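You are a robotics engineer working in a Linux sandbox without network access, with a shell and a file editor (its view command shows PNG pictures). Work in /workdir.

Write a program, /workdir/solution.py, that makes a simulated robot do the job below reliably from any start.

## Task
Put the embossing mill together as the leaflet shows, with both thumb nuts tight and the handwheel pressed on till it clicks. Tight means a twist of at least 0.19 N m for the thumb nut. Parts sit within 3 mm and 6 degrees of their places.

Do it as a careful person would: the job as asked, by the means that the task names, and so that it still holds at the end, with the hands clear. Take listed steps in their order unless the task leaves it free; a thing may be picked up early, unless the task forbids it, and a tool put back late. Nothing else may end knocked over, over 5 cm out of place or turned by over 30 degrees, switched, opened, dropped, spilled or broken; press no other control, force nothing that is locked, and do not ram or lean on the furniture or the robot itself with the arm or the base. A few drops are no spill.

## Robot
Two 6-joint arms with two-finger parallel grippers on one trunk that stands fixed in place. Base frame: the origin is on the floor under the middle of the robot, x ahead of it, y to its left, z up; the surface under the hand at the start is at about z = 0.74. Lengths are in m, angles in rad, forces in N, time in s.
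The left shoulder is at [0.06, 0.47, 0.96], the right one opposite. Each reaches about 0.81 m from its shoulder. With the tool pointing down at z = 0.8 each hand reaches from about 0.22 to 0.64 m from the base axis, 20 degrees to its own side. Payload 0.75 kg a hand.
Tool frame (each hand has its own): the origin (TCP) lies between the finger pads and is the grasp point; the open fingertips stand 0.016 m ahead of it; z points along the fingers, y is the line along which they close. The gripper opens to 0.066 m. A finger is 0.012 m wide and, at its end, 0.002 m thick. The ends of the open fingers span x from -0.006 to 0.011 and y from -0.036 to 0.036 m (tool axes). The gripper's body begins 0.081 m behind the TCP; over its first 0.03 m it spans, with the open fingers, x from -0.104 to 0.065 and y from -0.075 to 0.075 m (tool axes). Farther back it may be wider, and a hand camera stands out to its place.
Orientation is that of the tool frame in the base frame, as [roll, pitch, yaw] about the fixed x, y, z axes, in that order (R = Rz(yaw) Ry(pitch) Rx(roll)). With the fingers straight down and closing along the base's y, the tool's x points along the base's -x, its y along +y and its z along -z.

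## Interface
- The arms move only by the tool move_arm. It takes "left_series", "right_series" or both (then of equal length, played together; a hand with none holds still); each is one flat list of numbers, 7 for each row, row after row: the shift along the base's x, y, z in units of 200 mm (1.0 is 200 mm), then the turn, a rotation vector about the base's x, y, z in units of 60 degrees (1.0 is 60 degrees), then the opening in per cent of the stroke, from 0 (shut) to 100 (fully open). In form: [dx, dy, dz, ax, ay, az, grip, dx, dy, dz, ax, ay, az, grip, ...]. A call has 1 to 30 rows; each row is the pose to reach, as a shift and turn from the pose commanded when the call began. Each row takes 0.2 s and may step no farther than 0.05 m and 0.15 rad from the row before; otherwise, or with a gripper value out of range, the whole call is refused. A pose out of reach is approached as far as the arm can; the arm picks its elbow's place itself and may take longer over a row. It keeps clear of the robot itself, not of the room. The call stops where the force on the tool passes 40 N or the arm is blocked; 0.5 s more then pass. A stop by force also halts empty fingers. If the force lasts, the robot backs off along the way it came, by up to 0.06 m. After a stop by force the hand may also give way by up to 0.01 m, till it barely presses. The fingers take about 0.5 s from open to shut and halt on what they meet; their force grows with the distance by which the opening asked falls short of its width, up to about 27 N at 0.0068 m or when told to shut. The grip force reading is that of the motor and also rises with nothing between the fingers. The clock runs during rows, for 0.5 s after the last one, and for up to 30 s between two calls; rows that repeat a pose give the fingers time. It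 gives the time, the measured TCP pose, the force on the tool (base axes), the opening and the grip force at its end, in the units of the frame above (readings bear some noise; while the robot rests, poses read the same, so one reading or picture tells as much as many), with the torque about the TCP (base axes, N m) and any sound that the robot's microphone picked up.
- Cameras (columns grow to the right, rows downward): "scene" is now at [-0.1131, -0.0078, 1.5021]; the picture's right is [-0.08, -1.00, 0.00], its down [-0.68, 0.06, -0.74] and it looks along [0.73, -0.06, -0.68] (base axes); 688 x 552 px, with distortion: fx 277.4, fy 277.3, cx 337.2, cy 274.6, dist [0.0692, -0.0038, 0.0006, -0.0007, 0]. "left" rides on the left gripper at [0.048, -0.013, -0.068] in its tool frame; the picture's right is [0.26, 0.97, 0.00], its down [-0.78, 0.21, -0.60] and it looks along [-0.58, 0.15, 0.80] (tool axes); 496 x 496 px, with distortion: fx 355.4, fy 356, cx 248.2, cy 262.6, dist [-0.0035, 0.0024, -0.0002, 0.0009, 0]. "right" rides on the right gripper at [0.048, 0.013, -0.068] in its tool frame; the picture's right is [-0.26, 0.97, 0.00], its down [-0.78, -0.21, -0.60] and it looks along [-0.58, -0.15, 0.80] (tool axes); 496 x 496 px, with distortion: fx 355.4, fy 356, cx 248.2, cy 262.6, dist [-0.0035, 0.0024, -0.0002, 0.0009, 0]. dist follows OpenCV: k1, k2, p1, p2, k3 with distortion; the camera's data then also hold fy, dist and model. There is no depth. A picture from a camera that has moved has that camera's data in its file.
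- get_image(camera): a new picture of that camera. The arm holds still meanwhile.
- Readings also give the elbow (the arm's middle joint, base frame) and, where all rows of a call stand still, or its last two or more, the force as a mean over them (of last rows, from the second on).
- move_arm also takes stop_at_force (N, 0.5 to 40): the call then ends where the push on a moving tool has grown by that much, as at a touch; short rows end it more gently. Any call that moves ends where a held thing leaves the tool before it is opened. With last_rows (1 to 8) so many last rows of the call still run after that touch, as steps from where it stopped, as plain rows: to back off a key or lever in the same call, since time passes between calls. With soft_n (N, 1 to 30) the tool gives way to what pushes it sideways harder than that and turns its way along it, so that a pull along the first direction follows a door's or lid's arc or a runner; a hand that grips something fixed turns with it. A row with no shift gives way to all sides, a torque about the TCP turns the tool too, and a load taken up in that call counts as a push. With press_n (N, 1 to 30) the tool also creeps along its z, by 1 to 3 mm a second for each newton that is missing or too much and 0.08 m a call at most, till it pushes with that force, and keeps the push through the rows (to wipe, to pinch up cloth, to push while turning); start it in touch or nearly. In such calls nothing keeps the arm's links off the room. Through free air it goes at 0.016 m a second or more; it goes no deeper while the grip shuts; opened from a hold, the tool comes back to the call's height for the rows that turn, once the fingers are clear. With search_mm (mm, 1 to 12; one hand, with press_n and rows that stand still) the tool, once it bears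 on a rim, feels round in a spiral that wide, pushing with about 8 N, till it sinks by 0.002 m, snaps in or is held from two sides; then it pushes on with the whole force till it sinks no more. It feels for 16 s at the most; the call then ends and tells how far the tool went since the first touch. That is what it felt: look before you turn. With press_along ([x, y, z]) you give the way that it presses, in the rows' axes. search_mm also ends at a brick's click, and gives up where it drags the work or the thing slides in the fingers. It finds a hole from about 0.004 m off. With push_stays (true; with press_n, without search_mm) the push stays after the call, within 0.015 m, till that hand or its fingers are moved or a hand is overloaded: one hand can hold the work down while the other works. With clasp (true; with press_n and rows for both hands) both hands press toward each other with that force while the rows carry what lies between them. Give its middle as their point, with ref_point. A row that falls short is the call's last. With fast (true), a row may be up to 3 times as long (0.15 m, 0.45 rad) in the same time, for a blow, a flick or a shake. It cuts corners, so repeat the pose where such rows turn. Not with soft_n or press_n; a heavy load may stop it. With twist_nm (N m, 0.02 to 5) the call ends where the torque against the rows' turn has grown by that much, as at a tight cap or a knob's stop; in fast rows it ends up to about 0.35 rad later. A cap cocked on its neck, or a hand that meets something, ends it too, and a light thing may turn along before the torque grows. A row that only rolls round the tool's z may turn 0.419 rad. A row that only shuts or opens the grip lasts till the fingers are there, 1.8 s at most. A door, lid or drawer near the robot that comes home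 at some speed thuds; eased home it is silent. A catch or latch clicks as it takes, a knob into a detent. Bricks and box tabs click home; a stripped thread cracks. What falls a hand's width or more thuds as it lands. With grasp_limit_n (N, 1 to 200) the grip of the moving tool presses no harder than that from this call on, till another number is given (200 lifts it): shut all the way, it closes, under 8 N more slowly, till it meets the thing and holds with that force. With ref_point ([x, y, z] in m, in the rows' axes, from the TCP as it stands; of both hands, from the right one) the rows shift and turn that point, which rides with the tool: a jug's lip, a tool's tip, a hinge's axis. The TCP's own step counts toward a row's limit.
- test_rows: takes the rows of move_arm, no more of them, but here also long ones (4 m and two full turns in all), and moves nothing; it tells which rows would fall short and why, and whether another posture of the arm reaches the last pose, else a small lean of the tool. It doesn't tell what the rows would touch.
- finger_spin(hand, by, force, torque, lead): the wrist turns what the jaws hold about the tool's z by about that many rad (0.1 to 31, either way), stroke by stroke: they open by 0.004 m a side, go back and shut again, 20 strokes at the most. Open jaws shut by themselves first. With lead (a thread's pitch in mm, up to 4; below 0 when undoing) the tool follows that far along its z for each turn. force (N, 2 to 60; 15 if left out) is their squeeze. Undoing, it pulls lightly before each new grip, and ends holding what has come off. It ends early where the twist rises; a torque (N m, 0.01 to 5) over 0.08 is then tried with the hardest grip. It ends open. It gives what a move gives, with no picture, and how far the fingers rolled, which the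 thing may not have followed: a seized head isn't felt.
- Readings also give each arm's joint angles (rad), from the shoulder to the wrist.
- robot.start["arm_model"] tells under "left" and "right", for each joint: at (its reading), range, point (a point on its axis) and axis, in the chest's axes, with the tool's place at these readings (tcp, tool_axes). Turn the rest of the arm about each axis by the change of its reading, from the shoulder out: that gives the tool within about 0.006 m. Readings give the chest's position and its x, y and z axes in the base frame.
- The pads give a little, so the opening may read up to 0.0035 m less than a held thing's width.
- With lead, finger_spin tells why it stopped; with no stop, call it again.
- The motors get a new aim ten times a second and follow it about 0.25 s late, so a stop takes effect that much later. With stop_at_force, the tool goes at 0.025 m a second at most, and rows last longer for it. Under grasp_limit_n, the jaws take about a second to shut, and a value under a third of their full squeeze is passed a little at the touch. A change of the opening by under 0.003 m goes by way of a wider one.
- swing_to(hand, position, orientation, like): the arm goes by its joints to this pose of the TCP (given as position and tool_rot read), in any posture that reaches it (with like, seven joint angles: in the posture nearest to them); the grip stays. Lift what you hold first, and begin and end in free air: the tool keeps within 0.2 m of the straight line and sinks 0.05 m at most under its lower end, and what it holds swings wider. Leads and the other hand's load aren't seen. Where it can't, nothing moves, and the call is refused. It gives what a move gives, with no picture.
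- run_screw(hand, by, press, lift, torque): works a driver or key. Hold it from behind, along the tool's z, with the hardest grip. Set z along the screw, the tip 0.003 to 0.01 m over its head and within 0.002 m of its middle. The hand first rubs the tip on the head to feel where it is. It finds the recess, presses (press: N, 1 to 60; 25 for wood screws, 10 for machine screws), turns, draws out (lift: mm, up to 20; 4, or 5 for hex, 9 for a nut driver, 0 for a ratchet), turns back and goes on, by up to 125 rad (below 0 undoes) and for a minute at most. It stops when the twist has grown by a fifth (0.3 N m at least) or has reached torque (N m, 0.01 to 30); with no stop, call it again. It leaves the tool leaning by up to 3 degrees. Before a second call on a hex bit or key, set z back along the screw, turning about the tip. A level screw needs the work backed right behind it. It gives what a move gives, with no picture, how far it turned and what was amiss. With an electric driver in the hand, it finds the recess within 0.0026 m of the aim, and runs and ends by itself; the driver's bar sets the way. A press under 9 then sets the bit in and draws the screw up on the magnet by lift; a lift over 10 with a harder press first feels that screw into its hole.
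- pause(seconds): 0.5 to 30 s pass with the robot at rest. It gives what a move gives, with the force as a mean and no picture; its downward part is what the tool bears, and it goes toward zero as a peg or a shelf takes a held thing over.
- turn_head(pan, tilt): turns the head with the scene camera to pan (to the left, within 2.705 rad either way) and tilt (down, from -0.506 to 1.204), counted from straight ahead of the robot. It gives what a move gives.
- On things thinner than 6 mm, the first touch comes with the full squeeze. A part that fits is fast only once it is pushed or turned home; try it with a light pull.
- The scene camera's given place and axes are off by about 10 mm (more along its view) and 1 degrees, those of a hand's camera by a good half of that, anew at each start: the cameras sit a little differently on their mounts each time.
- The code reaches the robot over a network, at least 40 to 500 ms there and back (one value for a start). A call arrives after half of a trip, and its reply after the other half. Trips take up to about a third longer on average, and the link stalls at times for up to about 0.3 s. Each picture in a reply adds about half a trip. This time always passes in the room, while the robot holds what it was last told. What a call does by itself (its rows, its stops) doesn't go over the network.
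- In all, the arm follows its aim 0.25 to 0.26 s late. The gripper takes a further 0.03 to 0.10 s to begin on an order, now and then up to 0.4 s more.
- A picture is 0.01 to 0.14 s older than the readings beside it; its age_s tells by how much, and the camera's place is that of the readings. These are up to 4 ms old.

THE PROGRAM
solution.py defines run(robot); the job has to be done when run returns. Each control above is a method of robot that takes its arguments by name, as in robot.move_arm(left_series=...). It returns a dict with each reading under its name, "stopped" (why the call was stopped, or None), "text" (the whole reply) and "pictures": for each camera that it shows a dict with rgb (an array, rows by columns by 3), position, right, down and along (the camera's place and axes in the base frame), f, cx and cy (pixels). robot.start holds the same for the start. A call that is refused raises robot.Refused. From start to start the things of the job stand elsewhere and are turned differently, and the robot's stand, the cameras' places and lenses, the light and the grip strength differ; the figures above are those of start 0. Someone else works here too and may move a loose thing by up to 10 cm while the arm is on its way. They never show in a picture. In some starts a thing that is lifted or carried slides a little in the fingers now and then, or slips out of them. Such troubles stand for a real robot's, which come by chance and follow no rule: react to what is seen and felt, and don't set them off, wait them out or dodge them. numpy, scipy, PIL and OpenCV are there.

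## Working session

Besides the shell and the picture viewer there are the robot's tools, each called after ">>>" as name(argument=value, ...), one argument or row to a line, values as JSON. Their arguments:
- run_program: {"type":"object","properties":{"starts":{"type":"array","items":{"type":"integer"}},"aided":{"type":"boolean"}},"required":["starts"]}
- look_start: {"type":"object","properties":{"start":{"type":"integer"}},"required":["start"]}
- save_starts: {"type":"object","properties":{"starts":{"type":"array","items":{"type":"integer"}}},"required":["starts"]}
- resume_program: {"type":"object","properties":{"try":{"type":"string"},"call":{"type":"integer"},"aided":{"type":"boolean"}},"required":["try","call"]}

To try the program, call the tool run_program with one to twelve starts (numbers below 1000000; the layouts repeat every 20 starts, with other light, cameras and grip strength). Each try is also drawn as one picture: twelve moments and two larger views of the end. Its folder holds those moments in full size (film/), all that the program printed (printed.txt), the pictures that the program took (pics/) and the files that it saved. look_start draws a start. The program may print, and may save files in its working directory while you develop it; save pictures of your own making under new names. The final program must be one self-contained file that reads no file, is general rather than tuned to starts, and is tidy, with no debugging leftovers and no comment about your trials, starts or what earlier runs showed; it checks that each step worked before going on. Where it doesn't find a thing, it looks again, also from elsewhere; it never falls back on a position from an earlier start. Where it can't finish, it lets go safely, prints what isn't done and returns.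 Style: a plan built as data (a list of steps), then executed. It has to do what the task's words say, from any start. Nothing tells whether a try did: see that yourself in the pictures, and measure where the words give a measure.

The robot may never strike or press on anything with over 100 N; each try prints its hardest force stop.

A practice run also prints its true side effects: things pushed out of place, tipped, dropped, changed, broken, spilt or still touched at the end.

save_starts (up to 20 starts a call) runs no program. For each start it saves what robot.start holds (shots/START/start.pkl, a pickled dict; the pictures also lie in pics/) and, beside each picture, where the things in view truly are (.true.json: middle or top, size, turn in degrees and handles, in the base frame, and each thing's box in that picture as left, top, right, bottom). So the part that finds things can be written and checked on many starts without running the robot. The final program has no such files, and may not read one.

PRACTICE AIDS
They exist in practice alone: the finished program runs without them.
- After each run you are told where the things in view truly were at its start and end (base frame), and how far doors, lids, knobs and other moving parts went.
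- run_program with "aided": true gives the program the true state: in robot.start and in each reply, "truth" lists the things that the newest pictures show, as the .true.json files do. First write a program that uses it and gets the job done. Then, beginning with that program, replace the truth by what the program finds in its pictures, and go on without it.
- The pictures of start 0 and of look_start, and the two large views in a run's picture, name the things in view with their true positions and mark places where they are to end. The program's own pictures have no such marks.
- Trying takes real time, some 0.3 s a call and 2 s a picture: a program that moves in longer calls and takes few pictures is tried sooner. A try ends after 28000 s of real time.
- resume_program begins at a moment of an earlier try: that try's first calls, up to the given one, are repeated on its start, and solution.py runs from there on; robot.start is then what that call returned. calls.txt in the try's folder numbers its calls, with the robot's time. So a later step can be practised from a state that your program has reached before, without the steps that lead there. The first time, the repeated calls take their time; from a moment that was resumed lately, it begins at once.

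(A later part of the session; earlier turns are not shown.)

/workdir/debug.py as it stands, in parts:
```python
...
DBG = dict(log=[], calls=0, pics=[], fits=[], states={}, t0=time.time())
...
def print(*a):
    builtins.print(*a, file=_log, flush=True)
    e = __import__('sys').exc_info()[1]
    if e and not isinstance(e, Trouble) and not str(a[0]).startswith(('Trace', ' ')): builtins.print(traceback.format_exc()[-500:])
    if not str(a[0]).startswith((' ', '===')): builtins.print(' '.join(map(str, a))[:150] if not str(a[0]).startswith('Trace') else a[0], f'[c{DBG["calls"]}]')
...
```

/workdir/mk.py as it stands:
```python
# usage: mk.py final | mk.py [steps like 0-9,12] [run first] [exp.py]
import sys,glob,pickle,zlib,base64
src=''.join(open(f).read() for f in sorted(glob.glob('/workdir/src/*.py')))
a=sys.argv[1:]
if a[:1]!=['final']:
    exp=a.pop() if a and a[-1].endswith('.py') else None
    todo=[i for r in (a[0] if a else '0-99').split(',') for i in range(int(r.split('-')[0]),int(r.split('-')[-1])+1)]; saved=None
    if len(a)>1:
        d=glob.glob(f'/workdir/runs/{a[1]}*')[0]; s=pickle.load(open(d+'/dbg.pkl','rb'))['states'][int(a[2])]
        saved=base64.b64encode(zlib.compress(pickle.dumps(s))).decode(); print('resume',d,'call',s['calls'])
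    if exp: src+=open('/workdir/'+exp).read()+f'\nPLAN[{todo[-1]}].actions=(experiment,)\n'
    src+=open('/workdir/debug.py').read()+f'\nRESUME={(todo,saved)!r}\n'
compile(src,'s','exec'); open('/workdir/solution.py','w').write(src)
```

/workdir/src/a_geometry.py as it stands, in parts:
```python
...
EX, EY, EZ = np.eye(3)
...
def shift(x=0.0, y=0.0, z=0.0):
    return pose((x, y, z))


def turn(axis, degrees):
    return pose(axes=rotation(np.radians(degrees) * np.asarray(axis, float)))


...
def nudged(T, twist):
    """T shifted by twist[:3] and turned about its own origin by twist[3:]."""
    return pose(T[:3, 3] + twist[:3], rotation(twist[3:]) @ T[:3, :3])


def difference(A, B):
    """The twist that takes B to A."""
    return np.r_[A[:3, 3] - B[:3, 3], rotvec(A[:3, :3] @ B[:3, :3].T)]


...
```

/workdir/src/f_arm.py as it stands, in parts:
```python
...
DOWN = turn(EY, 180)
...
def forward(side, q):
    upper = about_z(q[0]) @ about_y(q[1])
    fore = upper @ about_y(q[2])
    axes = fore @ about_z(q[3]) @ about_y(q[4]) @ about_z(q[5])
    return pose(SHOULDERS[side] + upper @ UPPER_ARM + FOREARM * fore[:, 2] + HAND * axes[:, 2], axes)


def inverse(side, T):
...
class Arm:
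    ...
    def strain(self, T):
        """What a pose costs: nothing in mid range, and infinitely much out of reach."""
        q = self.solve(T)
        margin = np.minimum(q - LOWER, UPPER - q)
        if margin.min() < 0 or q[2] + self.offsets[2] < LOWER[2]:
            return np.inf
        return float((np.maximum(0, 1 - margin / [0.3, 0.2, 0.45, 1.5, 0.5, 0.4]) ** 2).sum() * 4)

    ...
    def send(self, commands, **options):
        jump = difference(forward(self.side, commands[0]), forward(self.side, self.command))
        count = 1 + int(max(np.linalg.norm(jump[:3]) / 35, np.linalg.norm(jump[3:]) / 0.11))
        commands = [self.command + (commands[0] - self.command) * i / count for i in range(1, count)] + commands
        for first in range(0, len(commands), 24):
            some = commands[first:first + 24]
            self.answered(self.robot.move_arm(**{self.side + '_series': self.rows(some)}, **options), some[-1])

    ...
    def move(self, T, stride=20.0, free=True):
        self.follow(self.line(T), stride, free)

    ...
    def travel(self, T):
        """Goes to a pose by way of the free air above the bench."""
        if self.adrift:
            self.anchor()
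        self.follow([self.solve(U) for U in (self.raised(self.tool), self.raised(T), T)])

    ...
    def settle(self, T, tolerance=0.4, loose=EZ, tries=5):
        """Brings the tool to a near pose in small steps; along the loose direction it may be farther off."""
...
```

```bash
cd /workdir; cat > e20.py <<'EOF'

def experiment(bench, step):
    arm = bench.arms[0]
    arm.travel(shift(366, -60, 900) @ turn(EZ, 20) @ DOWN)
    def go(name, v, n, rows=1):
        print(' --', name)
        for i in range(n):
            q, T, c = arm.joints, arm.tool, arm.command
            cmd = inverse(arm.side, shift(*v) @ forward(arm.side, arm.command))
            arm.send([cmd] * rows)
            f = lambda v: ' '.join(f'{a:6.1f}' for a in v)
            print('  dc', f(1000 * (arm.command - c)), '|dq', f(1000 * (arm.joints - q)), '|lead', f(1000 * (arm.command - arm.joints)), '|dx', f((arm.tool - T)[:3, 3]), arm.reply['right_contact_force'])
    go('still', (0, 0, 0), 6)
    go('down', (0, 0, -1), 22)
    go('still', (0, 0, 0), 4)
    go('up', (0, 0, 1), 22)
    go('out', (0.3, 0.4, 0), 20)
    go('in', (-0.3, -0.4, 0), 20)
    go('down2', (0, 0, -2), 14, 3)
EOF
python3 mk.py 0 e20.py
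```

```text
(no output)
```

>>> run_program(
  starts=[0],
)

```text
start 0: the program ran to its end; ended at 125 s after 119 calls; force stops 0; side effects: none; picture: runs/031_start0/film.png
truly, at the start (base frame, m): mill frame middle [0.528, -0.072, 0.797], turned -82.0 degrees; rubber roller middle [0.676, 0.172, 0.764], turned -180.0 degrees; brass roller middle [0.606, 0.161, 0.764], turned -180.0 degrees; bronze bearing middle [0.495, -0.225, 0.762], turned -90.0 degrees; pressure block middle [0.495, -0.34, 0.76], turned -90.0 degrees; clamp bar middle [0.58, -0.23, 0.758], turned -90.0 degrees; feed table middle [0.509, 0.226, 0.758], turned -90.0 degrees; bronze bearing middle [0.495, -0.282, 0.762], turned -90.0 degrees; pressure block middle [0.495, -0.397, 0.76], turned -90.0 degrees; clamp bar middle [0.58, -0.285, 0.758], turned -90.0 degrees; feed table middle [0.509, 0.116, 0.758], turned -90.0 degrees; thumb nut middle [0.665, -0.232, 0.755], turned 90.0 degrees; thumb nut middle [0.665, -0.294, 0.755], turned 90.0 degrees; handwheel middle [0.619, -0.381, 0.774], turned 0.0 degrees; bearing board middle [0.58, -0.31, 0.749], turned -90.0 degrees; roller board middle [0.584, 0.171, 0.747], turned -90.0 degrees
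truly, at the end (base frame, m): mill frame middle [0.528, -0.072, 0.797], turned -82.0 degrees; rubber roller middle [0.676, 0.172, 0.764], turned -180.0 degrees; brass roller middle [0.606, 0.161, 0.764], turned -180.0 degrees; bronze bearing middle [0.495, -0.225, 0.762], turned -90.0 degrees; pressure block middle [0.495, -0.34, 0.76], turned -90.0 degrees; clamp bar middle [0.58, -0.23, 0.758], turned -90.0 degrees; feed table middle [0.509, 0.226, 0.758], turned -90.0 degrees; bronze bearing middle [0.495, -0.282, 0.762], turned -90.0 degrees; pressure block middle [0.495, -0.397, 0.76], turned -90.0 degrees; clamp bar middle [0.58, -0.285, 0.758], turned -90.0 degrees; feed table middle [0.509, 0.116, 0.758], turned -90.0 degrees; thumb nut middle [0.665, -0.232, 0.755], turned 90.0 degrees; thumb nut middle [0.665, -0.294, 0.755], turned 90.0 degrees; handwheel middle [0.619, -0.381, 0.774], turned 0.0 degrees; bearing board middle [0.58, -0.31, 0.749], turned -90.0 degrees; roller board middle [0.584, 0.171, 0.747], turned -90.0 degrees
The mill is put together. [c119]
END 119 calls, 0 pictures, 91 s real, 1 s cpu [c119]
```

```bash
cd /workdir; grep -E "^ --|^  dc" runs/031_start0/log.txt | awk 'NR<=7 || NR>7' | cut -c1-200 | sed 's/  */ /g' | head -85
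```

```text
 -- still
 dc 0.0 0.0 -0.0 0.0 0.0 0.0 |dq -0.1 0.3 -0.5 -0.0 -0.6 0.0 |lead -0.8 -4.3 -26.4 -2.3 9.4 4.3 |dx 0.2 0.2 0.0 [-3.7, -5.8, 0.8]
 dc 0.0 0.0 0.0 0.0 0.0 -0.0 |dq -0.0 0.4 -1.1 -0.0 0.5 0.0 |lead -0.8 -4.7 -25.3 -2.3 8.8 4.3 |dx 0.1 0.1 0.1 [-3.4, -5.0, -0.3]
 dc 0.0 0.0 0.0 0.0 0.0 -0.0 |dq 0.1 0.2 -0.4 0.0 -0.5 0.0 |lead -0.8 -4.9 -24.9 -2.3 9.3 4.3 |dx 0.1 0.2 0.0 [-3.0, -5.2, 0.6]
 dc 0.0 0.0 0.0 0.0 0.0 -0.0 |dq -0.1 -0.5 -0.2 -0.1 0.1 0.0 |lead -0.7 -4.5 -24.7 -2.3 9.2 4.3 |dx 0.1 0.0 0.3 [-4.0, -4.8, 0.4]
 dc 0.0 0.0 0.0 0.0 0.0 -0.0 |dq -0.0 0.4 -0.7 -0.0 0.1 0.0 |lead -0.6 -4.8 -24.1 -2.3 9.1 4.3 |dx 0.1 0.1 0.0 [-3.1, -4.0, 0.2]
 dc 0.0 0.0 0.0 0.0 0.0 -0.0 |dq -0.0 -0.1 0.3 -0.0 -1.2 0.0 |lead -0.6 -4.7 -24.3 -2.3 10.4 4.3 |dx 0.1 0.1 -0.0 [-2.4, -3.5, -0.4]
 -- down
 dc 0.0 0.9 1.9 -0.0 -2.8 0.0 |dq -0.0 0.1 -0.3 -0.0 -0.3 0.0 |lead -0.6 -4.0 -22.1 -2.3 7.9 4.3 |dx 0.1 0.1 0.0 [-3.0, -3.2, -0.2]
 dc 0.0 0.9 1.9 -0.0 -2.8 0.0 |dq -0.1 0.9 -0.0 -0.1 -0.5 2.0 |lead -0.4 -4.1 -20.2 -2.2 5.6 2.3 |dx 0.1 -0.0 -0.5 [-3.4, -4.5, -0.2]
 dc 0.0 0.9 1.9 -0.0 -2.8 0.0 |dq 0.1 1.5 -1.9 0.0 -2.7 0.0 |lead -0.6 -4.7 -16.5 -2.3 5.5 2.3 |dx 0.5 0.8 -0.2 [-0.8, -1.8, 1.2]
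 dc 0.0 0.9 1.9 -0.0 -2.8 0.0 |dq -0.1 0.1 0.8 -0.0 -3.0 0.0 |lead -0.5 -3.9 -15.4 -2.2 5.7 2.3 |dx 0.3 0.3 -0.3 [-2.5, -3.5, 0.1]
 dc 0.0 0.9 1.9 -0.0 -2.7 0.0 |dq -0.1 5.7 -0.8 -0.0 2.7 0.0 |lead -0.4 -8.7 -12.8 -2.2 0.3 2.3 |dx -0.4 -0.6 -2.7 [-4.0, -6.0, 0.6]
 dc 0.0 0.9 1.8 -0.0 -2.7 0.0 |dq -0.0 0.1 -0.3 -0.0 -0.3 0.0 |lead -0.4 -7.9 -10.7 -2.2 -2.1 2.3 |dx 0.1 0.1 0.0 [-1.7, -3.5, 0.1]
 dc 0.0 0.9 1.8 -0.0 -2.7 0.0 |dq -0.0 1.0 -0.7 -0.0 -0.1 0.0 |lead -0.3 -8.0 -8.2 -2.2 -4.8 2.3 |dx 0.1 0.1 -0.3 [-2.3, -3.1, 0.8]
 dc -0.0 0.9 1.8 -0.0 -2.7 0.0 |dq 0.3 1.7 0.1 0.1 -3.8 0.0 |lead -0.7 -8.8 -6.5 -2.3 -3.7 2.3 |dx 0.2 0.6 -0.9 [-0.9, -2.5, 1.5]
 dc 0.0 0.9 1.8 -0.0 -2.7 0.0 |dq -0.1 0.2 -0.1 -0.0 -0.2 0.0 |lead -0.5 -8.1 -4.6 -2.3 -6.3 2.3 |dx 0.1 -0.0 -0.1 [-1.4, -1.8, 0.3]
 dc -0.0 0.9 1.8 -0.0 -2.7 0.0 |dq -0.4 3.2 -1.5 -0.2 -0.7 0.0 |lead -0.1 -10.4 -1.4 -2.1 -8.3 2.3 |dx 0.4 0.1 -1.2 [-0.3, -1.3, 2.0]
 dc 0.0 1.0 1.8 -0.0 -2.7 0.0 |dq 0.9 -0.2 1.5 -1.7 -6.3 0.0 |lead -1.0 -9.2 -1.1 -0.4 -4.7 2.3 |dx 0.4 0.8 -0.3 [0.5, 0.7, 1.7]
 dc -0.0 1.0 1.7 -0.0 -2.7 0.0 |dq 0.0 0.5 -0.3 0.0 -1.5 0.0 |lead -1.0 -8.7 0.9 -0.4 -6.0 2.4 |dx 0.2 0.3 -0.2 [0.6, 0.9, 1.9]
 dc 0.0 1.0 1.7 -0.0 -2.7 0.0 |dq -0.2 0.2 2.0 -0.1 -2.1 0.0 |lead -0.8 -8.0 0.6 -0.4 -6.6 2.4 |dx -0.0 -0.2 -0.7 [0.9, 1.8, 2.2]
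 dc 0.0 1.0 1.7 -0.0 -2.7 0.0 |dq 0.3 0.3 2.3 0.1 -4.0 0.0 |lead -1.2 -7.2 0.1 -0.5 -5.2 2.4 |dx -0.1 0.2 -0.8 [1.3, 2.0, 2.8]
 dc 0.0 1.0 1.7 -0.0 -2.7 0.0 |dq 0.1 0.1 1.2 0.0 -2.7 0.0 |lead -1.2 -6.3 0.5 -0.5 -5.3 2.4 |dx 0.1 0.2 -0.4 [0.8, 1.3, 3.1]
 dc 0.0 1.0 1.7 -0.0 -2.7 0.0 |dq -0.2 1.2 -0.3 -0.1 0.1 0.0 |lead -1.0 -6.5 2.5 -0.4 -8.1 2.4 |dx 0.1 -0.1 -0.5 [1.4, 0.3, 1.7]
 dc 0.0 1.0 1.7 -0.0 -2.7 0.0 |dq -0.1 0.7 2.8 -0.0 -4.6 0.0 |lead -0.9 -6.2 1.4 -0.4 -6.1 2.4 |dx 0.1 0.0 -1.2 [1.3, 1.0, 2.7]
 dc 0.0 1.0 1.7 -0.0 -2.7 0.0 |dq 0.3 1.4 0.3 0.1 -1.5 0.0 |lead -1.2 -6.7 2.8 -0.5 -7.3 2.4 |dx -0.1 0.2 -0.8 [-0.1, 1.2, 2.5]
 dc 0.0 1.0 1.6 -0.0 -2.7 0.0 |dq -0.1 1.5 0.8 -0.0 -2.8 0.0 |lead -1.1 -7.2 3.7 -0.5 -7.1 2.4 |dx 0.2 0.2 -1.0 [1.0, 1.5, 2.3]
 dc -0.0 1.0 1.6 -0.0 -2.7 0.0 |dq -0.1 2.6 1.8 -0.0 -3.1 0.0 |lead -1.0 -8.8 3.5 -0.5 -6.7 2.4 |dx -0.0 -0.1 -1.9 [1.1, 1.3, 2.1]
 dc 0.0 1.0 1.6 -0.0 -2.7 0.0 |dq -0.0 0.6 2.6 -0.0 -4.9 0.0 |lead -1.0 -8.3 2.5 -0.4 -4.5 2.4 |dx 0.1 0.1 -1.0 [0.9, 1.7, 2.3]
 dc 0.0 1.1 1.6 -0.0 -2.7 0.0 |dq 0.1 0.6 3.3 0.1 -1.9 0.0 |lead -1.1 -7.9 0.9 -0.5 -5.2 2.4 |dx -0.4 -0.4 -1.3 [1.4, 0.5, 2.7]
 -- still
 dc 0.0 0.0 0.0 0.0 0.0 0.0 |dq 0.0 0.2 0.3 0.0 0.2 0.0 |lead -1.2 -8.1 0.6 -0.5 -5.4 2.4 |dx -0.1 -0.1 -0.2 [0.8, 1.7, 1.3]
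 dc 0.0 0.0 -0.0 0.0 0.0 0.0 |dq -0.2 0.7 -0.1 -0.1 0.5 0.0 |lead -1.0 -8.8 0.6 -0.4 -5.9 2.4 |dx 0.0 -0.2 -0.3 [0.0, 1.1, 1.8]
 dc 0.0 0.0 -0.0 0.0 0.0 0.0 |dq -0.1 0.1 0.6 -0.0 -0.4 0.0 |lead -0.9 -8.8 0.1 -0.4 -5.6 2.4 |dx -0.0 -0.1 -0.2 [-1.5, -0.2, 1.5]
 dc 0.0 0.0 0.0 0.0 0.0 0.0 |dq -0.1 0.3 0.2 -0.0 0.0 0.0 |lead -0.8 -9.1 -0.1 -0.4 -5.6 2.4 |dx -0.0 -0.1 -0.2 [0.6, -0.6, 1.5]
 -- up
 dc 0.0 -1.1 -1.6 0.0 2.7 -0.0 |dq -0.1 0.3 0.2 -0.0 0.0 0.0 |lead -0.7 -10.4 -1.9 -0.3 -2.9 2.4 |dx -0.0 -0.1 -0.2 [0.6, 0.4, 1.1]
 dc 0.0 -1.0 -1.6 0.0 2.7 -0.0 |dq 0.1 -0.2 0.1 0.0 0.2 0.0 |lead -0.8 -11.3 -3.6 -0.4 -0.5 2.4 |dx -0.1 0.0 0.1 [1.1, -0.2, 0.6]
 dc 0.0 -1.0 -1.6 0.0 2.7 -0.0 |dq -0.1 -0.2 0.8 -0.0 1.7 0.0 |lead -0.7 -12.1 -6.0 -0.3 0.5 2.4 |dx -0.3 -0.5 -0.1 [-0.3, -2.0, 0.3]
 dc -0.0 -1.0 -1.6 0.0 2.7 -0.0 |dq -0.0 1.2 -0.8 -0.0 2.8 0.0 |lead -0.7 -14.3 -6.9 -0.3 0.3 2.4 |dx -0.2 -0.3 -0.4 [-0.9, -1.3, -0.8]
 dc 0.0 -1.0 -1.7 0.0 2.7 -0.0 |dq 0.1 0.1 -0.2 0.0 1.7 0.0 |lead -0.7 -15.4 -8.3 -0.3 1.3 2.4 |dx -0.2 -0.2 0.0 [0.2, -1.0, -0.1]
 dc 0.0 -1.0 -1.7 0.0 2.7 -0.0 |dq -0.2 -0.1 0.2 -0.1 1.2 0.0 |lead -0.6 -16.3 -10.1 -0.3 2.7 2.4 |dx -0.1 -0.3 -0.0 [0.5, -0.8, -1.0]
 dc 0.0 -1.0 -1.7 0.0 2.7 -0.0 |dq 0.3 -0.5 -0.2 0.1 6.0 0.0 |lead -0.9 -16.9 -11.6 -0.4 -0.6 2.4 |dx -0.8 -0.8 0.3 [-4.0, -4.9, -1.5]
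 dc 0.0 -1.0 -1.7 0.0 2.7 -0.0 |dq 0.1 -0.3 0.1 0.0 1.2 0.0 |lead -0.9 -17.6 -13.5 -0.4 0.8 2.4 |dx -0.2 -0.2 0.1 [-2.5, -4.1, -1.4]
 dc 0.0 -1.0 -1.7 0.0 2.7 -0.0 |dq -0.2 0.2 -1.4 -0.1 3.6 0.0 |lead -0.8 -18.8 -13.8 -0.3 -0.0 2.4 |dx -0.1 -0.3 0.3 [-1.8, -3.3, -1.5]
 dc 0.0 -1.0 -1.7 0.0 2.7 -0.0 |dq -0.1 0.1 -0.6 -0.0 -0.5 0.0 |lead -0.7 -19.8 -15.0 -0.3 3.2 2.4 |dx 0.2 0.2 0.1 [-1.1, -2.2, -1.1]
 dc 0.0 -1.0 -1.7 0.0 2.7 -0.0 |dq 0.1 -0.3 -1.2 0.0 3.8 0.0 |lead -0.8 -20.6 -15.5 -0.4 2.1 2.3 |dx -0.3 -0.3 0.5 [-1.7, -3.0, -1.6]
 dc 0.0 -1.0 -1.8 0.0 2.7 -0.0 |dq -0.4 -0.0 -3.4 -0.1 4.5 0.0 |lead -0.4 -21.5 -13.8 -0.2 0.3 2.3 |dx 0.2 -0.1 1.0 [-0.5, -1.8, -1.3]
 dc 0.0 -0.9 -1.8 0.0 2.7 -0.0 |dq 0.0 -0.2 -0.2 0.0 2.9 0.0 |lead -0.4 -22.2 -15.4 -0.2 0.1 2.3 |dx -0.3 -0.4 0.2 [-1.9, -2.4, -1.9]
 dc -0.0 -0.9 -1.8 0.0 2.7 -0.0 |dq 0.1 0.2 -7.3 0.0 5.7 0.0 |lead -0.6 -23.3 -9.9 -0.3 -2.8 2.3 |dx 0.5 0.8 2.0 [-1.1, -3.7, -2.7]
 dc 0.0 -0.9 -1.8 0.0 2.7 -0.0 |dq 0.1 -0.7 -1.1 0.0 1.3 0.0 |lead -0.7 -23.5 -10.6 -0.3 -1.4 2.3 |dx 0.0 0.1 0.7 [-2.4, -3.0, -1.8]
 dc -0.0 -0.9 -1.8 0.0 2.7 -0.0 |dq -0.0 -0.4 -0.3 -0.0 -0.1 0.0 |lead -0.6 -24.0 -12.1 -0.3 1.4 2.3 |dx 0.1 0.1 0.3 [-0.9, -0.2, -1.3]
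 dc 0.0 -0.9 -1.8 0.0 2.7 -0.0 |dq 0.0 -0.4 -0.2 0.0 3.1 0.0 |lead -0.6 -24.6 -13.8 -0.3 1.1 2.3 |dx -0.3 -0.4 0.2 [-1.1, -2.0, -1.2]
 dc 0.0 -0.9 -1.9 0.0 2.7 -0.0 |dq -0.5 0.4 -1.1 -0.2 1.5 0.0 |lead -0.2 -25.9 -14.5 -0.1 2.3 2.3 |dx 0.2 -0.2 0.1 [-1.6, -2.3, -1.5]
 dc 0.0 -0.9 -1.9 0.0 2.8 -0.0 |dq 0.5 -0.4 -2.0 0.2 4.2 0.0 |lead -0.7 -26.4 -14.3 -0.3 0.9 2.3 |dx -0.4 -0.0 0.8 [-2.0, -2.1, -1.7]
 dc -0.0 -0.9 -1.9 0.0 2.8 -0.0 |dq 0.0 0.1 -1.2 0.0 1.8 0.0 |lead -0.7 -27.4 -15.0 -0.3 1.9 2.3 |dx -0.0 -0.0 0.3 [-0.8, -1.1, -2.5]
 dc 0.0 -0.9 -1.9 0.0 2.8 -0.0 |dq -0.2 -0.8 -0.2 -0.1 3.2 0.0 |lead -0.5 -27.5 -16.6 -0.2 1.5 2.3 |dx -0.2 -0.5 0.5 [-1.3, -2.4, -1.8]
 dc 0.0 -0.9 -1.9 0.0 2.8 -0.0 |dq 0.3 -0.3 -4.9 0.1 6.1 0.0 |lead -0.8 -28.0 -13.7 -0.3 -1.8 2.3 |dx -0.1 0.2 1.6 [-2.3, -1.5, -3.0]
 -- out
 dc -0.0 1.9 -3.3 0.0 1.4 -0.0 |dq -0.2 -0.3 -0.4 -0.1 -0.2 0.0 |lead -0.6 -25.8 -16.6 -0.3 -0.2 2.3 |dx 0.2 0.1 0.3 [-1.9, -1.6, -2.5]
 dc -0.0 1.9 -3.3 0.0 1.4 -0.0 |dq -0.3 0.0 -7.5 -0.1 2.6 0.0 |lead -0.4 -23.9 -12.4 -0.2 -1.4 2.3 |dx 1.1 1.1 2.1 [-1.8, -3.2, -1.3]
 dc -0.0 1.9 -3.3 0.0 1.4 -0.0 |dq -0.0 -0.2 -0.3 -0.0 -0.2 0.0 |lead -0.3 -21.7 -15.5 -0.2 0.2 2.3 |dx 0.1 0.1 0.2 [-1.4, -2.4, -1.0]
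 dc -0.0 1.9 -3.4 0.0 1.4 -0.0 |dq -0.1 -0.4 -5.8 -0.0 3.2 0.0 |lead -0.2 -19.4 -13.0 -0.1 -1.5 2.2 |dx 0.6 0.7 1.9 [-2.4, -2.9, -1.8]
 dc -0.0 1.9 -3.4 0.0 1.4 -0.0 |dq 0.1 -0.2 -2.4 0.0 -0.0 0.0 |lead -0.3 -17.3 -14.0 -0.1 -0.0 2.2 |dx 0.4 0.6 0.8 [-2.8, -3.9, -2.2]
 dc -0.0 1.9 -3.4 0.0 1.5 -0.0 |dq -0.0 0.2 -1.1 -0.0 0.6 0.0 |lead -0.3 -15.6 -16.3 -0.1 0.8 2.2 |dx 0.1 0.1 0.2 [-2.5, -3.7, -1.8]
 dc -0.0 1.9 -3.4 0.0 1.5 -0.0 |dq 0.2 0.7 -5.9 0.1 2.9 0.0 |lead -0.5 -14.4 -13.8 -0.2 -0.7 2.2 |dx 0.5 0.9 1.3 [-2.0, -5.7, -1.3]
 dc -0.0 1.9 -3.4 0.0 1.5 -0.0 |dq -0.0 -0.6 -5.1 -0.0 1.1 0.0 |lead -0.5 -11.9 -12.1 -0.2 -0.3 2.2 |dx 0.7 0.9 1.8 [-3.4, -5.4, -0.2]
 dc -0.0 1.9 -3.4 0.0 1.5 -0.0 |dq -0.0 -0.0 -0.3 -0.0 -0.2 0.0 |lead -0.4 -9.9 -15.2 -0.2 1.4 2.2 |dx 0.1 0.1 0.1 [-4.7, -5.1, -1.1]
 dc -0.0 1.9 -3.4 0.0 1.5 -0.0 |dq 0.1 0.3 -0.9 0.0 -0.0 0.0 |lead -0.5 -8.2 -17.8 -0.2 2.9 2.2 |dx 0.1 0.2 0.1 [-4.1, -5.0, -1.4]
 dc -0.0 2.0 -3.4 0.0 1.5 -0.0 |dq 0.0 -0.3 -3.8 0.0 3.3 0.0 |lead -0.5 -5.9 -17.4 -0.2 1.1 2.2 |dx 0.2 0.3 1.3 [-4.4, -5.6, -0.9]
 dc -0.0 2.0 -3.4 0.0 1.5 -0.0 |dq -0.1 2.5 -3.9 -0.0 -0.1 0.0 |lead -0.4 -6.5 -17.0 -0.2 2.7 2.2 |dx 0.6 0.7 -0.1 [-4.1, -6.2, -0.8]
 dc -0.0 2.0 -3.5 0.0 1.5 -0.0 |dq -0.2 4.5 -8.7 -0.1 5.5 0.0 |lead -0.2 -9.0 -11.7 -0.1 -1.4 2.2 |dx 0.7 0.7 0.2 [-5.7, -5.9, -0.4]
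 dc -0.0 2.0 -3.5 0.0 1.5 -0.0 |dq -0.0 3.3 -5.4 -0.0 3.0 0.0 |lead -0.2 -10.3 -9.8 -0.1 -2.9 2.2 |dx 0.4 0.5 -0.1 [-4.8, -6.2, -1.0]
 dc -0.0 2.0 -3.5 0.0 1.5 -0.0 |dq 0.0 2.3 -2.8 0.0 0.9 0.0 |lead -0.2 -10.6 -10.5 -0.1 -2.3 2.2 |dx 0.2 0.3 -0.4 [-4.5, -6.1, -1.2]
 dc -0.0 2.0 -3.5 0.0 1.5 -0.0 |dq -0.0 2.2 -2.4 -0.0 0.0 0.0 |lead -0.2 -10.8 -11.6 -0.1 -0.8 2.2 |dx 0.3 0.4 -0.4 [-5.0, -6.4, -0.6]
 dc -0.0 2.0 -3.5 0.0 1.5 -0.0 |dq -0.0 0.4 -0.7 -0.0 0.1 0.0 |lead -0.2 -9.2 -14.4 -0.1 0.6 2.1 |dx 0.1 0.1 0.0 [-4.6, -5.9, -0.9]
 dc -0.0 2.0 -3.5 0.0 1.5 -0.0 |dq -0.0 4.6 -11.7 -0.0 6.6 0.0 |lead -0.2 -11.8 -6.3 -0.1 -4.4 2.1 |dx 0.9 1.2 1.0 [-5.3, -6.3, -0.9]
 dc -0.0 2.0 -3.5 0.0 1.5 -0.0 |dq 0.1 0.5 -1.3 0.0 0.4 0.0 |lead -0.2 -10.4 -8.5 -0.1 -3.3 2.1 |dx 0.1 0.2 0.1 [-4.8, -5.9, -1.0]
 dc -0.0 2.0 -3.5 0.0 1.5 -0.0 |dq -0.2 2.7 -3.8 -0.1 1.0 0.0 |lead -0.1 -11.0 -8.2 -0.0 -2.7 2.1 |dx 0.5 0.5 -0.3 [-5.4, -6.3, 0.1]
 -- in
 dc 0.0 -2.0 3.5 -0.0 -1.5 0.0 |dq -0.0 0.4 -1.1 -0.0 0.5 0.0 |lead -0.0 -13.5 -3.5 -0.0 -4.8 2.1 |dx 0.1 0.1 0.1 [-2.6, -2.7, 0.4]
 dc 0.0 -2.0 3.5 -0.0 -1.5 0.0 |dq 0.1 0.7 -0.9 0.0 -0.1 0.0 |lead -0.1 -16.2 0.9 -0.0 -6.2 2.1 |dx 0.1 0.2 -0.1 [2.5, 2.6, 1.4]
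 dc 0.0 -2.0 3.5 -0.0 -1.5 0.0 |dq 0.0 0.0 0.3 0.0 0.2 0.0 |lead -0.1 -18.2 4.1 -0.0 -7.9 2.1 |dx -0.1 -0.1 -0.1 [-0.9, -0.2, 0.7]
 dc 0.0 -2.0 3.5 -0.0 -1.5 0.0 |dq -0.0 0.2 0.0 0.0 -0.1 0.0 |lead -0.1 -20.4 7.6 -0.0 -9.4 2.2 |dx -0.0 -0.0 -0.1 [0.7, 2.5, 1.4]
 dc 0.0 -2.0 3.5 -0.0 -1.5 0.0 |dq 0.3 -0.6 5.1 0.1 -3.6 0.0 |lead -0.4 -21.8 5.9 -0.1 -7.3 2.2 |dx -0.5 -0.4 -1.2 [2.9, 2.9, 0.4]
```

```bash
cd /workdir; cat > e20.py <<'EOF'

def experiment(bench, step):
    rng = np.random.default_rng(int(bench.arms[0].reply['right_position'][0] * 1e4))
    arm = bench.arms[0]
    def glide(T, to, stepmm, gain, most, rot, trace):
        for _ in range(25):
            d = difference(T, arm.tool); h = -d[2]
            trace.append((h, np.hypot(*d[:2])))
            if h < to + 0.3: return
            d[2] = 0
            lat = gain * d[:3]; lat *= min(1, most / (np.linalg.norm(lat) + 1e-9))
            tw = np.r_[lat - stepmm * EZ, rot * d[3:]]
            arm.send([inverse(arm.side, nudged(forward(arm.side, arm.command), tw))])
    variants = [None, (2, 0.7, 1.0, 0), (2, 0.7, 1.0, 0.7), (1.3, 0.6, 1, 0.6), (2, 1.0, 1.5, 1.0), (3, 0.7, 1.5, 0.7)]
    for trial in range(5):
        T0 = shift(325 + rng.uniform(-40, 50), -10 + rng.uniform(-70, 10), rng.uniform(830, 880)) @ turn(EZ, 20) @ turn(EY, rng.uniform(-20, 0)) @ DOWN
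        if arm.strain(shift(z=30) @ T0) == np.inf: continue
        for k, v in enumerate(variants):
            T = T0
            arm.move(shift(-10, -60, 30) @ T); arm.move(shift(z=24) @ T)
            c0 = DBG['calls']
            T = shift(*rng.normal(size=2) * 2, 0) @ T
            if v is None:
                arm.settle(shift(z=4) @ T, 0.45, EZ, tries=6)
                T = shift(*rng.normal(size=2) * 0.4, 0) @ T
                arm.move(shift(z=-1) @ T, stride=3.5, free=False)
                d = difference(T, arm.tool); print('  R', k, f'{np.hypot(*d[:2]):.2f}', DBG['calls'] - c0, f'{-d[2]:.1f}')
                continue
            tr = []
            arm.move(shift(z=15) @ T, stride=5)
            glide(T, 6, *v, tr)
            T = shift(*rng.normal(size=2) * 0.4, 0) @ T
            glide(T, -1, *v, tr)
            tr = np.array(tr); e = np.interp(0, tr[::-1, 0], tr[::-1, 1])
            print('  R', k, f'{e:.2f}', DBG['calls'] - c0, ' '.join(f'{a:.0f}:{b:.1f}' for a, b in tr))
EOF
python3 mk.py 0 e20.py
```

```text
(no output)
```

>>> run_program(
  starts=[0,1,2,3],
)

```text
start 0: the program ran to its end; ended at 463 s after 396 calls; force stops 0; side effects: none; picture: runs/032_start0/film.png
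truly, at the start (base frame, m): mill frame middle [0.528, -0.072, 0.797], turned -82.0 degrees; rubber roller middle [0.676, 0.172, 0.764], turned -180.0 degrees; brass roller middle [0.606, 0.161, 0.764], turned -180.0 degrees; bronze bearing middle [0.495, -0.225, 0.762], turned -90.0 degrees; pressure block middle [0.495, -0.34, 0.76], turned -90.0 degrees; clamp bar middle [0.58, -0.23, 0.758], turned -90.0 degrees; feed table middle [0.509, 0.226, 0.758], turned -90.0 degrees; bronze bearing middle [0.495, -0.282, 0.762], turned -90.0 degrees; pressure block middle [0.495, -0.397, 0.76], turned -90.0 degrees; clamp bar middle [0.58, -0.285, 0.758], turned -90.0 degrees; feed table middle [0.509, 0.116, 0.758], turned -90.0 degrees; thumb nut middle [0.665, -0.232, 0.755], turned 90.0 degrees; thumb nut middle [0.665, -0.294, 0.755], turned 90.0 degrees; handwheel middle [0.619, -0.381, 0.774], turned 0.0 degrees; bearing board middle [0.58, -0.31, 0.749], turned -90.0 degrees; roller board middle [0.584, 0.171, 0.747], turned -90.0 degrees
truly, at the end (base frame, m): mill frame middle [0.528, -0.072, 0.797], turned -82.0 degrees; rubber roller middle [0.676, 0.172, 0.764], turned -180.0 degrees; brass roller middle [0.606, 0.161, 0.764], turned -180.0 degrees; bronze bearing middle [0.495, -0.225, 0.762], turned -90.0 degrees; pressure block middle [0.495, -0.34, 0.76], turned -90.0 degrees; clamp bar middle [0.58, -0.23, 0.758], turned -90.0 degrees; feed table middle [0.509, 0.226, 0.758], turned -90.0 degrees; bronze bearing middle [0.495, -0.282, 0.762], turned -90.0 degrees; pressure block middle [0.495, -0.397, 0.76], turned -90.0 degrees; clamp bar middle [0.58, -0.285, 0.758], turned -90.0 degrees; feed table middle [0.509, 0.116, 0.758], turned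 -90.0 degrees; thumb nut middle [0.665, -0.232, 0.755], turned 90.0 degrees; thumb nut middle [0.665, -0.294, 0.755], turned 90.0 degrees; handwheel middle [0.619, -0.381, 0.774], turned 0.0 degrees; bearing board middle [0.58, -0.31, 0.749], turned -90.0 degrees; roller board middle [0.584, 0.171, 0.747], turned -90.0 degrees
The mill is put together. [c396]
END 396 calls, 0 pictures, 267 s real, 2 s cpu [c396]

start 1: the program ran to its end; ended at 489 s after 383 calls; force stops 0; side effects: none; picture: runs/032_start1/film.png
truly, at the start (base frame, m): mill frame middle [0.552, -0.041, 0.797], turned -93.0 degrees; rubber roller middle [0.672, 0.2, 0.764], turned 180.0 degrees; brass roller middle [0.602, 0.19, 0.764], turned 180.0 degrees; bronze bearing middle [0.495, -0.225, 0.762], turned -90.0 degrees; pressure block middle [0.495, -0.34, 0.76], turned -90.0 degrees; clamp bar middle [0.58, -0.23, 0.758], turned -90.0 degrees; feed table middle [0.505, 0.255, 0.758], turned -90.0 degrees; bronze bearing middle [0.495, -0.282, 0.762], turned -90.0 degrees; pressure block middle [0.495, -0.397, 0.76], turned -90.0 degrees; clamp bar middle [0.58, -0.285, 0.758], turned -90.0 degrees; feed table middle [0.505, 0.145, 0.758], turned -90.0 degrees; thumb nut middle [0.665, -0.232, 0.755], turned 90.0 degrees; thumb nut middle [0.665, -0.294, 0.755], turned 90.0 degrees; handwheel middle [0.619, -0.381, 0.774], turned 0.0 degrees; bearing board middle [0.58, -0.31, 0.749], turned -90.0 degrees; roller board middle [0.58, 0.2, 0.747], turned -90.0 degrees
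truly, at the end (base frame, m): mill frame middle [0.552, -0.041, 0.797], turned -93.0 degrees; rubber roller middle [0.672, 0.2, 0.764], turned 180.0 degrees; brass roller middle [0.602, 0.19, 0.764], turned 180.0 degrees; bronze bearing middle [0.495, -0.225, 0.762], turned -90.0 degrees; pressure block middle [0.495, -0.34, 0.76], turned -90.0 degrees; clamp bar middle [0.58, -0.23, 0.758], turned -90.0 degrees; feed table middle [0.505, 0.255, 0.758], turned -90.0 degrees; bronze bearing middle [0.495, -0.282, 0.762], turned -90.0 degrees; pressure block middle [0.495, -0.397, 0.76], turned -90.0 degrees; clamp bar middle [0.58, -0.285, 0.758], turned -90.0 degrees; feed table middle [0.505, 0.145, 0.758], turned -90.0 degrees; thumb nut middle [0.665, -0.232, 0.755], turned 90.0 degrees; thumb nut middle [0.665, -0.294, 0.755], turned 90.0 degrees; handwheel middle [0.619, -0.381, 0.774], turned 0.0 degrees; bearing board middle [0.58, -0.31, 0.749], turned -90.0 degrees; roller board middle [0.58, 0.2, 0.747], turned -90.0 degrees
The mill is put together. [c383]
END 383 calls, 0 pictures, 273 s real, 3 s cpu [c383]

start 2: the program ran to its end; ended at 358 s after 315 calls; force stops 0; side effects: none; picture: runs/032_start2/film.png
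truly, at the start (base frame, m): mill frame middle [0.521, -0.054, 0.797], turned -86.0 degrees; rubber roller middle [0.672, 0.2, 0.764], turned 180.0 degrees; brass roller middle [0.602, 0.19, 0.764], turned 180.0 degrees; bronze bearing middle [0.495, -0.225, 0.762], turned -90.0 degrees; pressure block middle [0.495, -0.34, 0.76], turned -90.0 degrees; clamp bar middle [0.58, -0.23, 0.758], turned -90.0 degrees; feed table middle [0.505, 0.255, 0.758], turned -90.0 degrees; bronze bearing middle [0.495, -0.282, 0.762], turned -90.0 degrees; pressure block middle [0.495, -0.397, 0.76], turned -90.0 degrees; clamp bar middle [0.58, -0.285, 0.758], turned -90.0 degrees; feed table middle [0.505, 0.145, 0.758], turned -90.0 degrees; thumb nut middle [0.665, -0.232, 0.755], turned 90.0 degrees; thumb nut middle [0.665, -0.294, 0.755], turned 90.0 degrees; handwheel middle [0.619, -0.381, 0.774], turned 0.0 degrees; bearing board middle [0.58, -0.31, 0.749], turned -90.0 degrees
truly, at the end (base frame, m): mill frame middle [0.521, -0.054, 0.797], turned -86.0 degrees; rubber roller middle [0.672, 0.2, 0.764], turned 180.0 degrees; brass roller middle [0.602, 0.19, 0.764], turned 180.0 degrees; feed table middle [0.505, 0.255, 0.758], turned -90.0 degrees; clamp bar middle [0.58, -0.285, 0.758], turned -90.0 degrees; feed table middle [0.505, 0.145, 0.758], turned -90.0 degrees; thumb nut middle [0.665, -0.232, 0.755], turned 90.0 degrees; thumb nut middle [0.665, -0.294, 0.755], turned 90.0 degrees; handwheel middle [0.619, -0.381, 0.774], turned 0.0 degrees; roller board middle [0.58, 0.2, 0.747], turned -90.0 degrees
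 self.rows(some)}, **options), some[-1])
                  ~~~~~~~~~~~~~~~~~~~^^^^^^^^^^^^^^^^^^^^^^^^^^^^^^^^^^^^^^^^^^^^^^^^^^^^^^^
  File "solution.py", line 1997, in f
    out = getattr(s._r, name)(**kw); DBG['calls'] += 1
           ~~~~~~~~~~~~^^
Refused: row 1 steps farther than a row can; nothing moved

find the frame and the parts: row 1 steps farther than a row can; nothing moved [c304]
.from_matrix(T[:3, :3]).as_euler('xyz').tolist()), command)
                                      ^^^^^^^^^^^^^^^^^^^^^^^^^^^^^^^^^^^^^^^^^^^^^^^^^^^^^^^^^^^^^^^^^^^^^
  File "solution.py", line 1997, in f
    out = getattr(s._r, name)(**kw); DBG['calls'] += 1
           ~~~~~~~~~~~~^^
Refused: it found no way there; nothing moved

find the frame and the parts: it found no way there; nothing moved [c305]
.from_matrix(T[:3, :3]).as_euler('xyz').tolist()), command)
                                      ^^^^^^^^^^^^^^^^^^^^^^^^^^^^^^^^^^^^^^^^^^^^^^^^^^^^^^^^^^^^^^^^^^^^^
  File "solution.py", line 1997, in f
    out = getattr(s._r, name)(**kw); DBG['calls'] += 1
           ~~~~~~~~~~~~^^
Refused: it found no way there; nothing moved

withdrawing the right hand: it found no way there; nothing moved [c306]
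.from_matrix(T[:3, :3]).as_euler('xyz').tolist()), command)
                                      ^^^^^^^^^^^^^^^^^^^^^^^^^^^^^^^^^^^^^^^^^^^^^^^^^^^^^^^^^^^^^^^^^^^^^
  File "solution.py", line 1997, in f
    out = getattr(s._r, name)(**kw); DBG['calls'] += 1
           ~~~~~~~~~~~~^^
Refused: it found no way there; nothing moved

withdrawing the right hand: it found no way there; nothing moved [c307]
Not done: find the frame and the parts; slide the frame within reach of both hands; rubber roller; bearing far from the handwheel; bearing by the hand [c311]
END 311 calls, 0 pictures, 210 s real, 2 s cpu [c311]

start 3: the program ran to its end; ended at 686 s after 673 calls; force stops 0; side effects: none; picture: runs/032_start3/film.png
truly, at the start (base frame, m): mill frame middle [0.584, -0.071, 0.797], turned -80.0 degrees; rubber roller middle [0.672, 0.2, 0.764], turned 180.0 degrees; brass roller middle [0.602, 0.19, 0.764], turned 180.0 degrees; bronze bearing middle [0.502, -0.224, 0.762], turned -90.0 degrees; pressure block middle [0.502, -0.339, 0.76], turned -90.0 degrees; clamp bar middle [0.587, -0.229, 0.758], turned -90.0 degrees; feed table middle [0.505, 0.255, 0.758], turned -90.0 degrees; bronze bearing middle [0.502, -0.281, 0.762], turned -90.0 degrees; pressure block middle [0.502, -0.396, 0.76], turned -90.0 degrees; clamp bar middle [0.587, -0.284, 0.758], turned -90.0 degrees; feed table middle [0.505, 0.145, 0.758], turned -90.0 degrees; thumb nut middle [0.672, -0.231, 0.755], turned 90.0 degrees; thumb nut middle [0.672, -0.293, 0.755], turned 90.0 degrees; handwheel middle [0.626, -0.38, 0.774], turned 0.0 degrees; roller board middle [0.58, 0.2, 0.747], turned -90.0 degrees; bearing board middle [0.587, -0.309, 0.749], turned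 -90.0 degrees
truly, at the end (base frame, m): mill frame middle [0.584, -0.071, 0.797], turned -80.0 degrees; rubber roller middle [0.672, 0.2, 0.764], turned 180.0 degrees; brass roller middle [0.602, 0.19, 0.764], turned 180.0 degrees; bronze bearing middle [0.502, -0.224, 0.762], turned -90.0 degrees; pressure block middle [0.502, -0.339, 0.76], turned -90.0 degrees; clamp bar middle [0.587, -0.229, 0.758], turned -90.0 degrees; feed table middle [0.505, 0.255, 0.758], turned -90.0 degrees; bronze bearing middle [0.502, -0.281, 0.762], turned -90.0 degrees; pressure block middle [0.502, -0.396, 0.76], turned -90.0 degrees; clamp bar middle [0.587, -0.284, 0.758], turned -90.0 degrees; feed table middle [0.505, 0.145, 0.758], turned -90.0 degrees; thumb nut middle [0.672, -0.231, 0.755], turned 90.0 degrees; thumb nut middle [0.672, -0.293, 0.755], turned 90.0 degrees; handwheel middle [0.626, -0.38, 0.774], turned 0.0 degrees; bearing board middle [0.587, -0.309, 0.749], turned -90.0 degrees; roller board middle [0.58, 0.2, 0.747], turned -90.0 degrees
find the frame and the parts: the right arm was stopped: stopped in row 3 (right hand): the arm was blocked (hand on the other arm); the commanded pos [c300]
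The mill is put together. [c673]
END 673 calls, 0 pictures, 403 s real, 4 s cpu [c673]
```

```bash
cd /workdir; cat runs/032_start[013]/log.txt runs/032_start2/log.txt | grep "^  R" | awk '{k=$2; n[k]++; e[k]=e[k]" "$3; c[k]+=$4} END{for(k=0;k<6;k++) print k, c[k]/n[k], e[k]}'; grep "^  R [23]" runs/032_start0/log.txt | cut -c1-220; grep -B6 -m1 "steps farther" runs/032_start2/log.txt | cut -c1-260
```

```text
0 6.16667  1.30 0.46 2.36 2.06 1.23 0.53 0.98 0.74 0.45 1.22 0.27 2.43 0.33 1.35 0.59 0.78 0.80 0.53 0.93 0.97 1.41 0.60 23.40 271.34
1 10.4583  0.53 0.50 0.51 0.72 0.31 1.49 0.55 0.49 1.38 0.34 1.36 0.86 0.88 0.40 1.44 0.37 0.76 0.73 0.94 1.08 0.98 0.92 20.73 32.89
2 11.3913  1.13 0.65 1.11 1.06 0.74 0.62 1.37 0.51 0.52 0.35 0.22 0.74 1.45 1.06 0.30 0.83 0.84 1.65 0.58 1.12 1.06 1.73 18.79
3 15.5217  0.37 1.47 0.39 1.76 0.39 0.65 2.02 1.46 0.35 0.76 0.74 0.59 0.56 0.67 0.23 1.01 1.24 0.88 0.61 0.32 0.97 0.29 21.31
4 10.5217  0.77 0.99 0.45 0.28 1.00 0.87 0.15 0.52 0.88 0.39 0.39 1.00 0.67 1.23 1.43 1.15 0.98 1.46 2.13 1.18 1.12 1.02 53.40
5 7.56522  0.40 0.43 1.19 1.67 1.18 0.61 0.55 1.73 0.89 2.17 0.95 0.31 0.90 0.43 1.04 1.17 0.59 0.82 0.27 1.17 1.95 0.80 198.22
  R 2 1.13 10 18:2.4 16:2.5 13:2.1 12:2.1 8:1.3 6:1.4 6:1.8 5:0.9 5:0.4 0:1.1 -1:1.2
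  R 3 0.37 16 17:2.4 15:1.7 13:0.9 12:0.9 12:0.5 7:2.5 7:0.8 6:0.8 6:0.7 6:1.1 5:1.1 3:0.7 2:1.1 2:0.5 1:0.2 -0:0.4 -2:0.4
  R 2 0.65 11 16:2.4 16:4.1 15:4.1 13:3.1 12:3.3 10:3.1 7:1.8 6:1.5 6:0.3 4:0.4 2:0.1 -2:1.1
  R 3 1.47 17 16:0.6 16:2.8 17:4.4 14:3.1 14:3.0 13:2.5 13:2.7 9:0.5 8:0.7 7:1.1 7:1.2 6:0.0 6:0.7 5:0.7 3:1.2 -0:1.7 0:1.5 -1:1.3
  R 2 1.11 17 17:2.5 15:2.1 15:1.5 15:0.8 15:1.2 14:1.4 13:0.1 13:0.9 9:1.5 8:1.2 5:1.2 5:0.9 5:1.3 5:3.3 3:2.3 1:1.7 -1:0.9 -3:0.6
  R 3 0.39 15 15:1.2 14:1.0 14:2.2 13:1.7 11:0.5 9:0.4 9:0.4 8:0.6 7:0.7 6:0.5 6:0.7 4:1.1 3:0.6 2:0.3 0:0.3 -1:1.1
  R 2 1.06 10 17:1.2 15:2.7 13:0.9 12:1.2 8:1.1 7:0.8 6:1.0 6:1.5 5:1.0 2:0.1 -3:2.2
  R 3 1.76 15 16:0.9 16:0.9 15:1.4 13:0.7 10:0.4 10:0.7 8:1.6 7:1.9 3:2.2 3:2.0 3:0.7 2:1.0 1:0.5 0:1.3 -0:1.8 -3:0.7
  R 2 0.74 18 16:1.4 14:1.0 15:1.1 14:1.3 13:2.0 14:0.7 14:0.4 14:1.7 12:0.9 13:2.9 12:2.6 9:0.5 8:0.4 6:0.5 6:0.8 5:1.1 2:0.5 -1:0.8 -4:0.5
  R 3 0.39 15 16:1.8 16:2.4 15:2.5 13:1.6 12:1.1 11:0.7 9:0.5 9:0.5 7:0.7 6:0.9 6:1.0 4:0.5 3:0.3 1:0.6 1:0.5 -1:0.3
   reply move_arm ['right hand out of reach, approached as far as the arm can: row 1 (row 1: the arm would meet the other arm; short by 0.004 m and 0.0 rad)'] None
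      mv r c301 err [-32.84   1.84 -17.85  -5.32   7.8   -7.64] F [3.4, 5.8, -1.6] w 66.1
  R 1 32.89 3 -3:32.9 -3:32.9
      mv r c302 err [-115.2     0.76  -30.55   -5.89   16.73   -9.  ] F [2.6, 5.5, -1.7] w 66.1
      mv r c303 err [-60.7  -47.97 -22.24 -14.22  24.07 -19.85] F [-3.2, -4.3, 1.9] w 66.1
      mv r c304 err [-120.73   -9.79    6.18  -18.19   43.13  -27.51] F [-2.8, -5.0, 0.2] w 66.1
find the frame and the parts: row 1 steps farther than a row can; nothing moved
```

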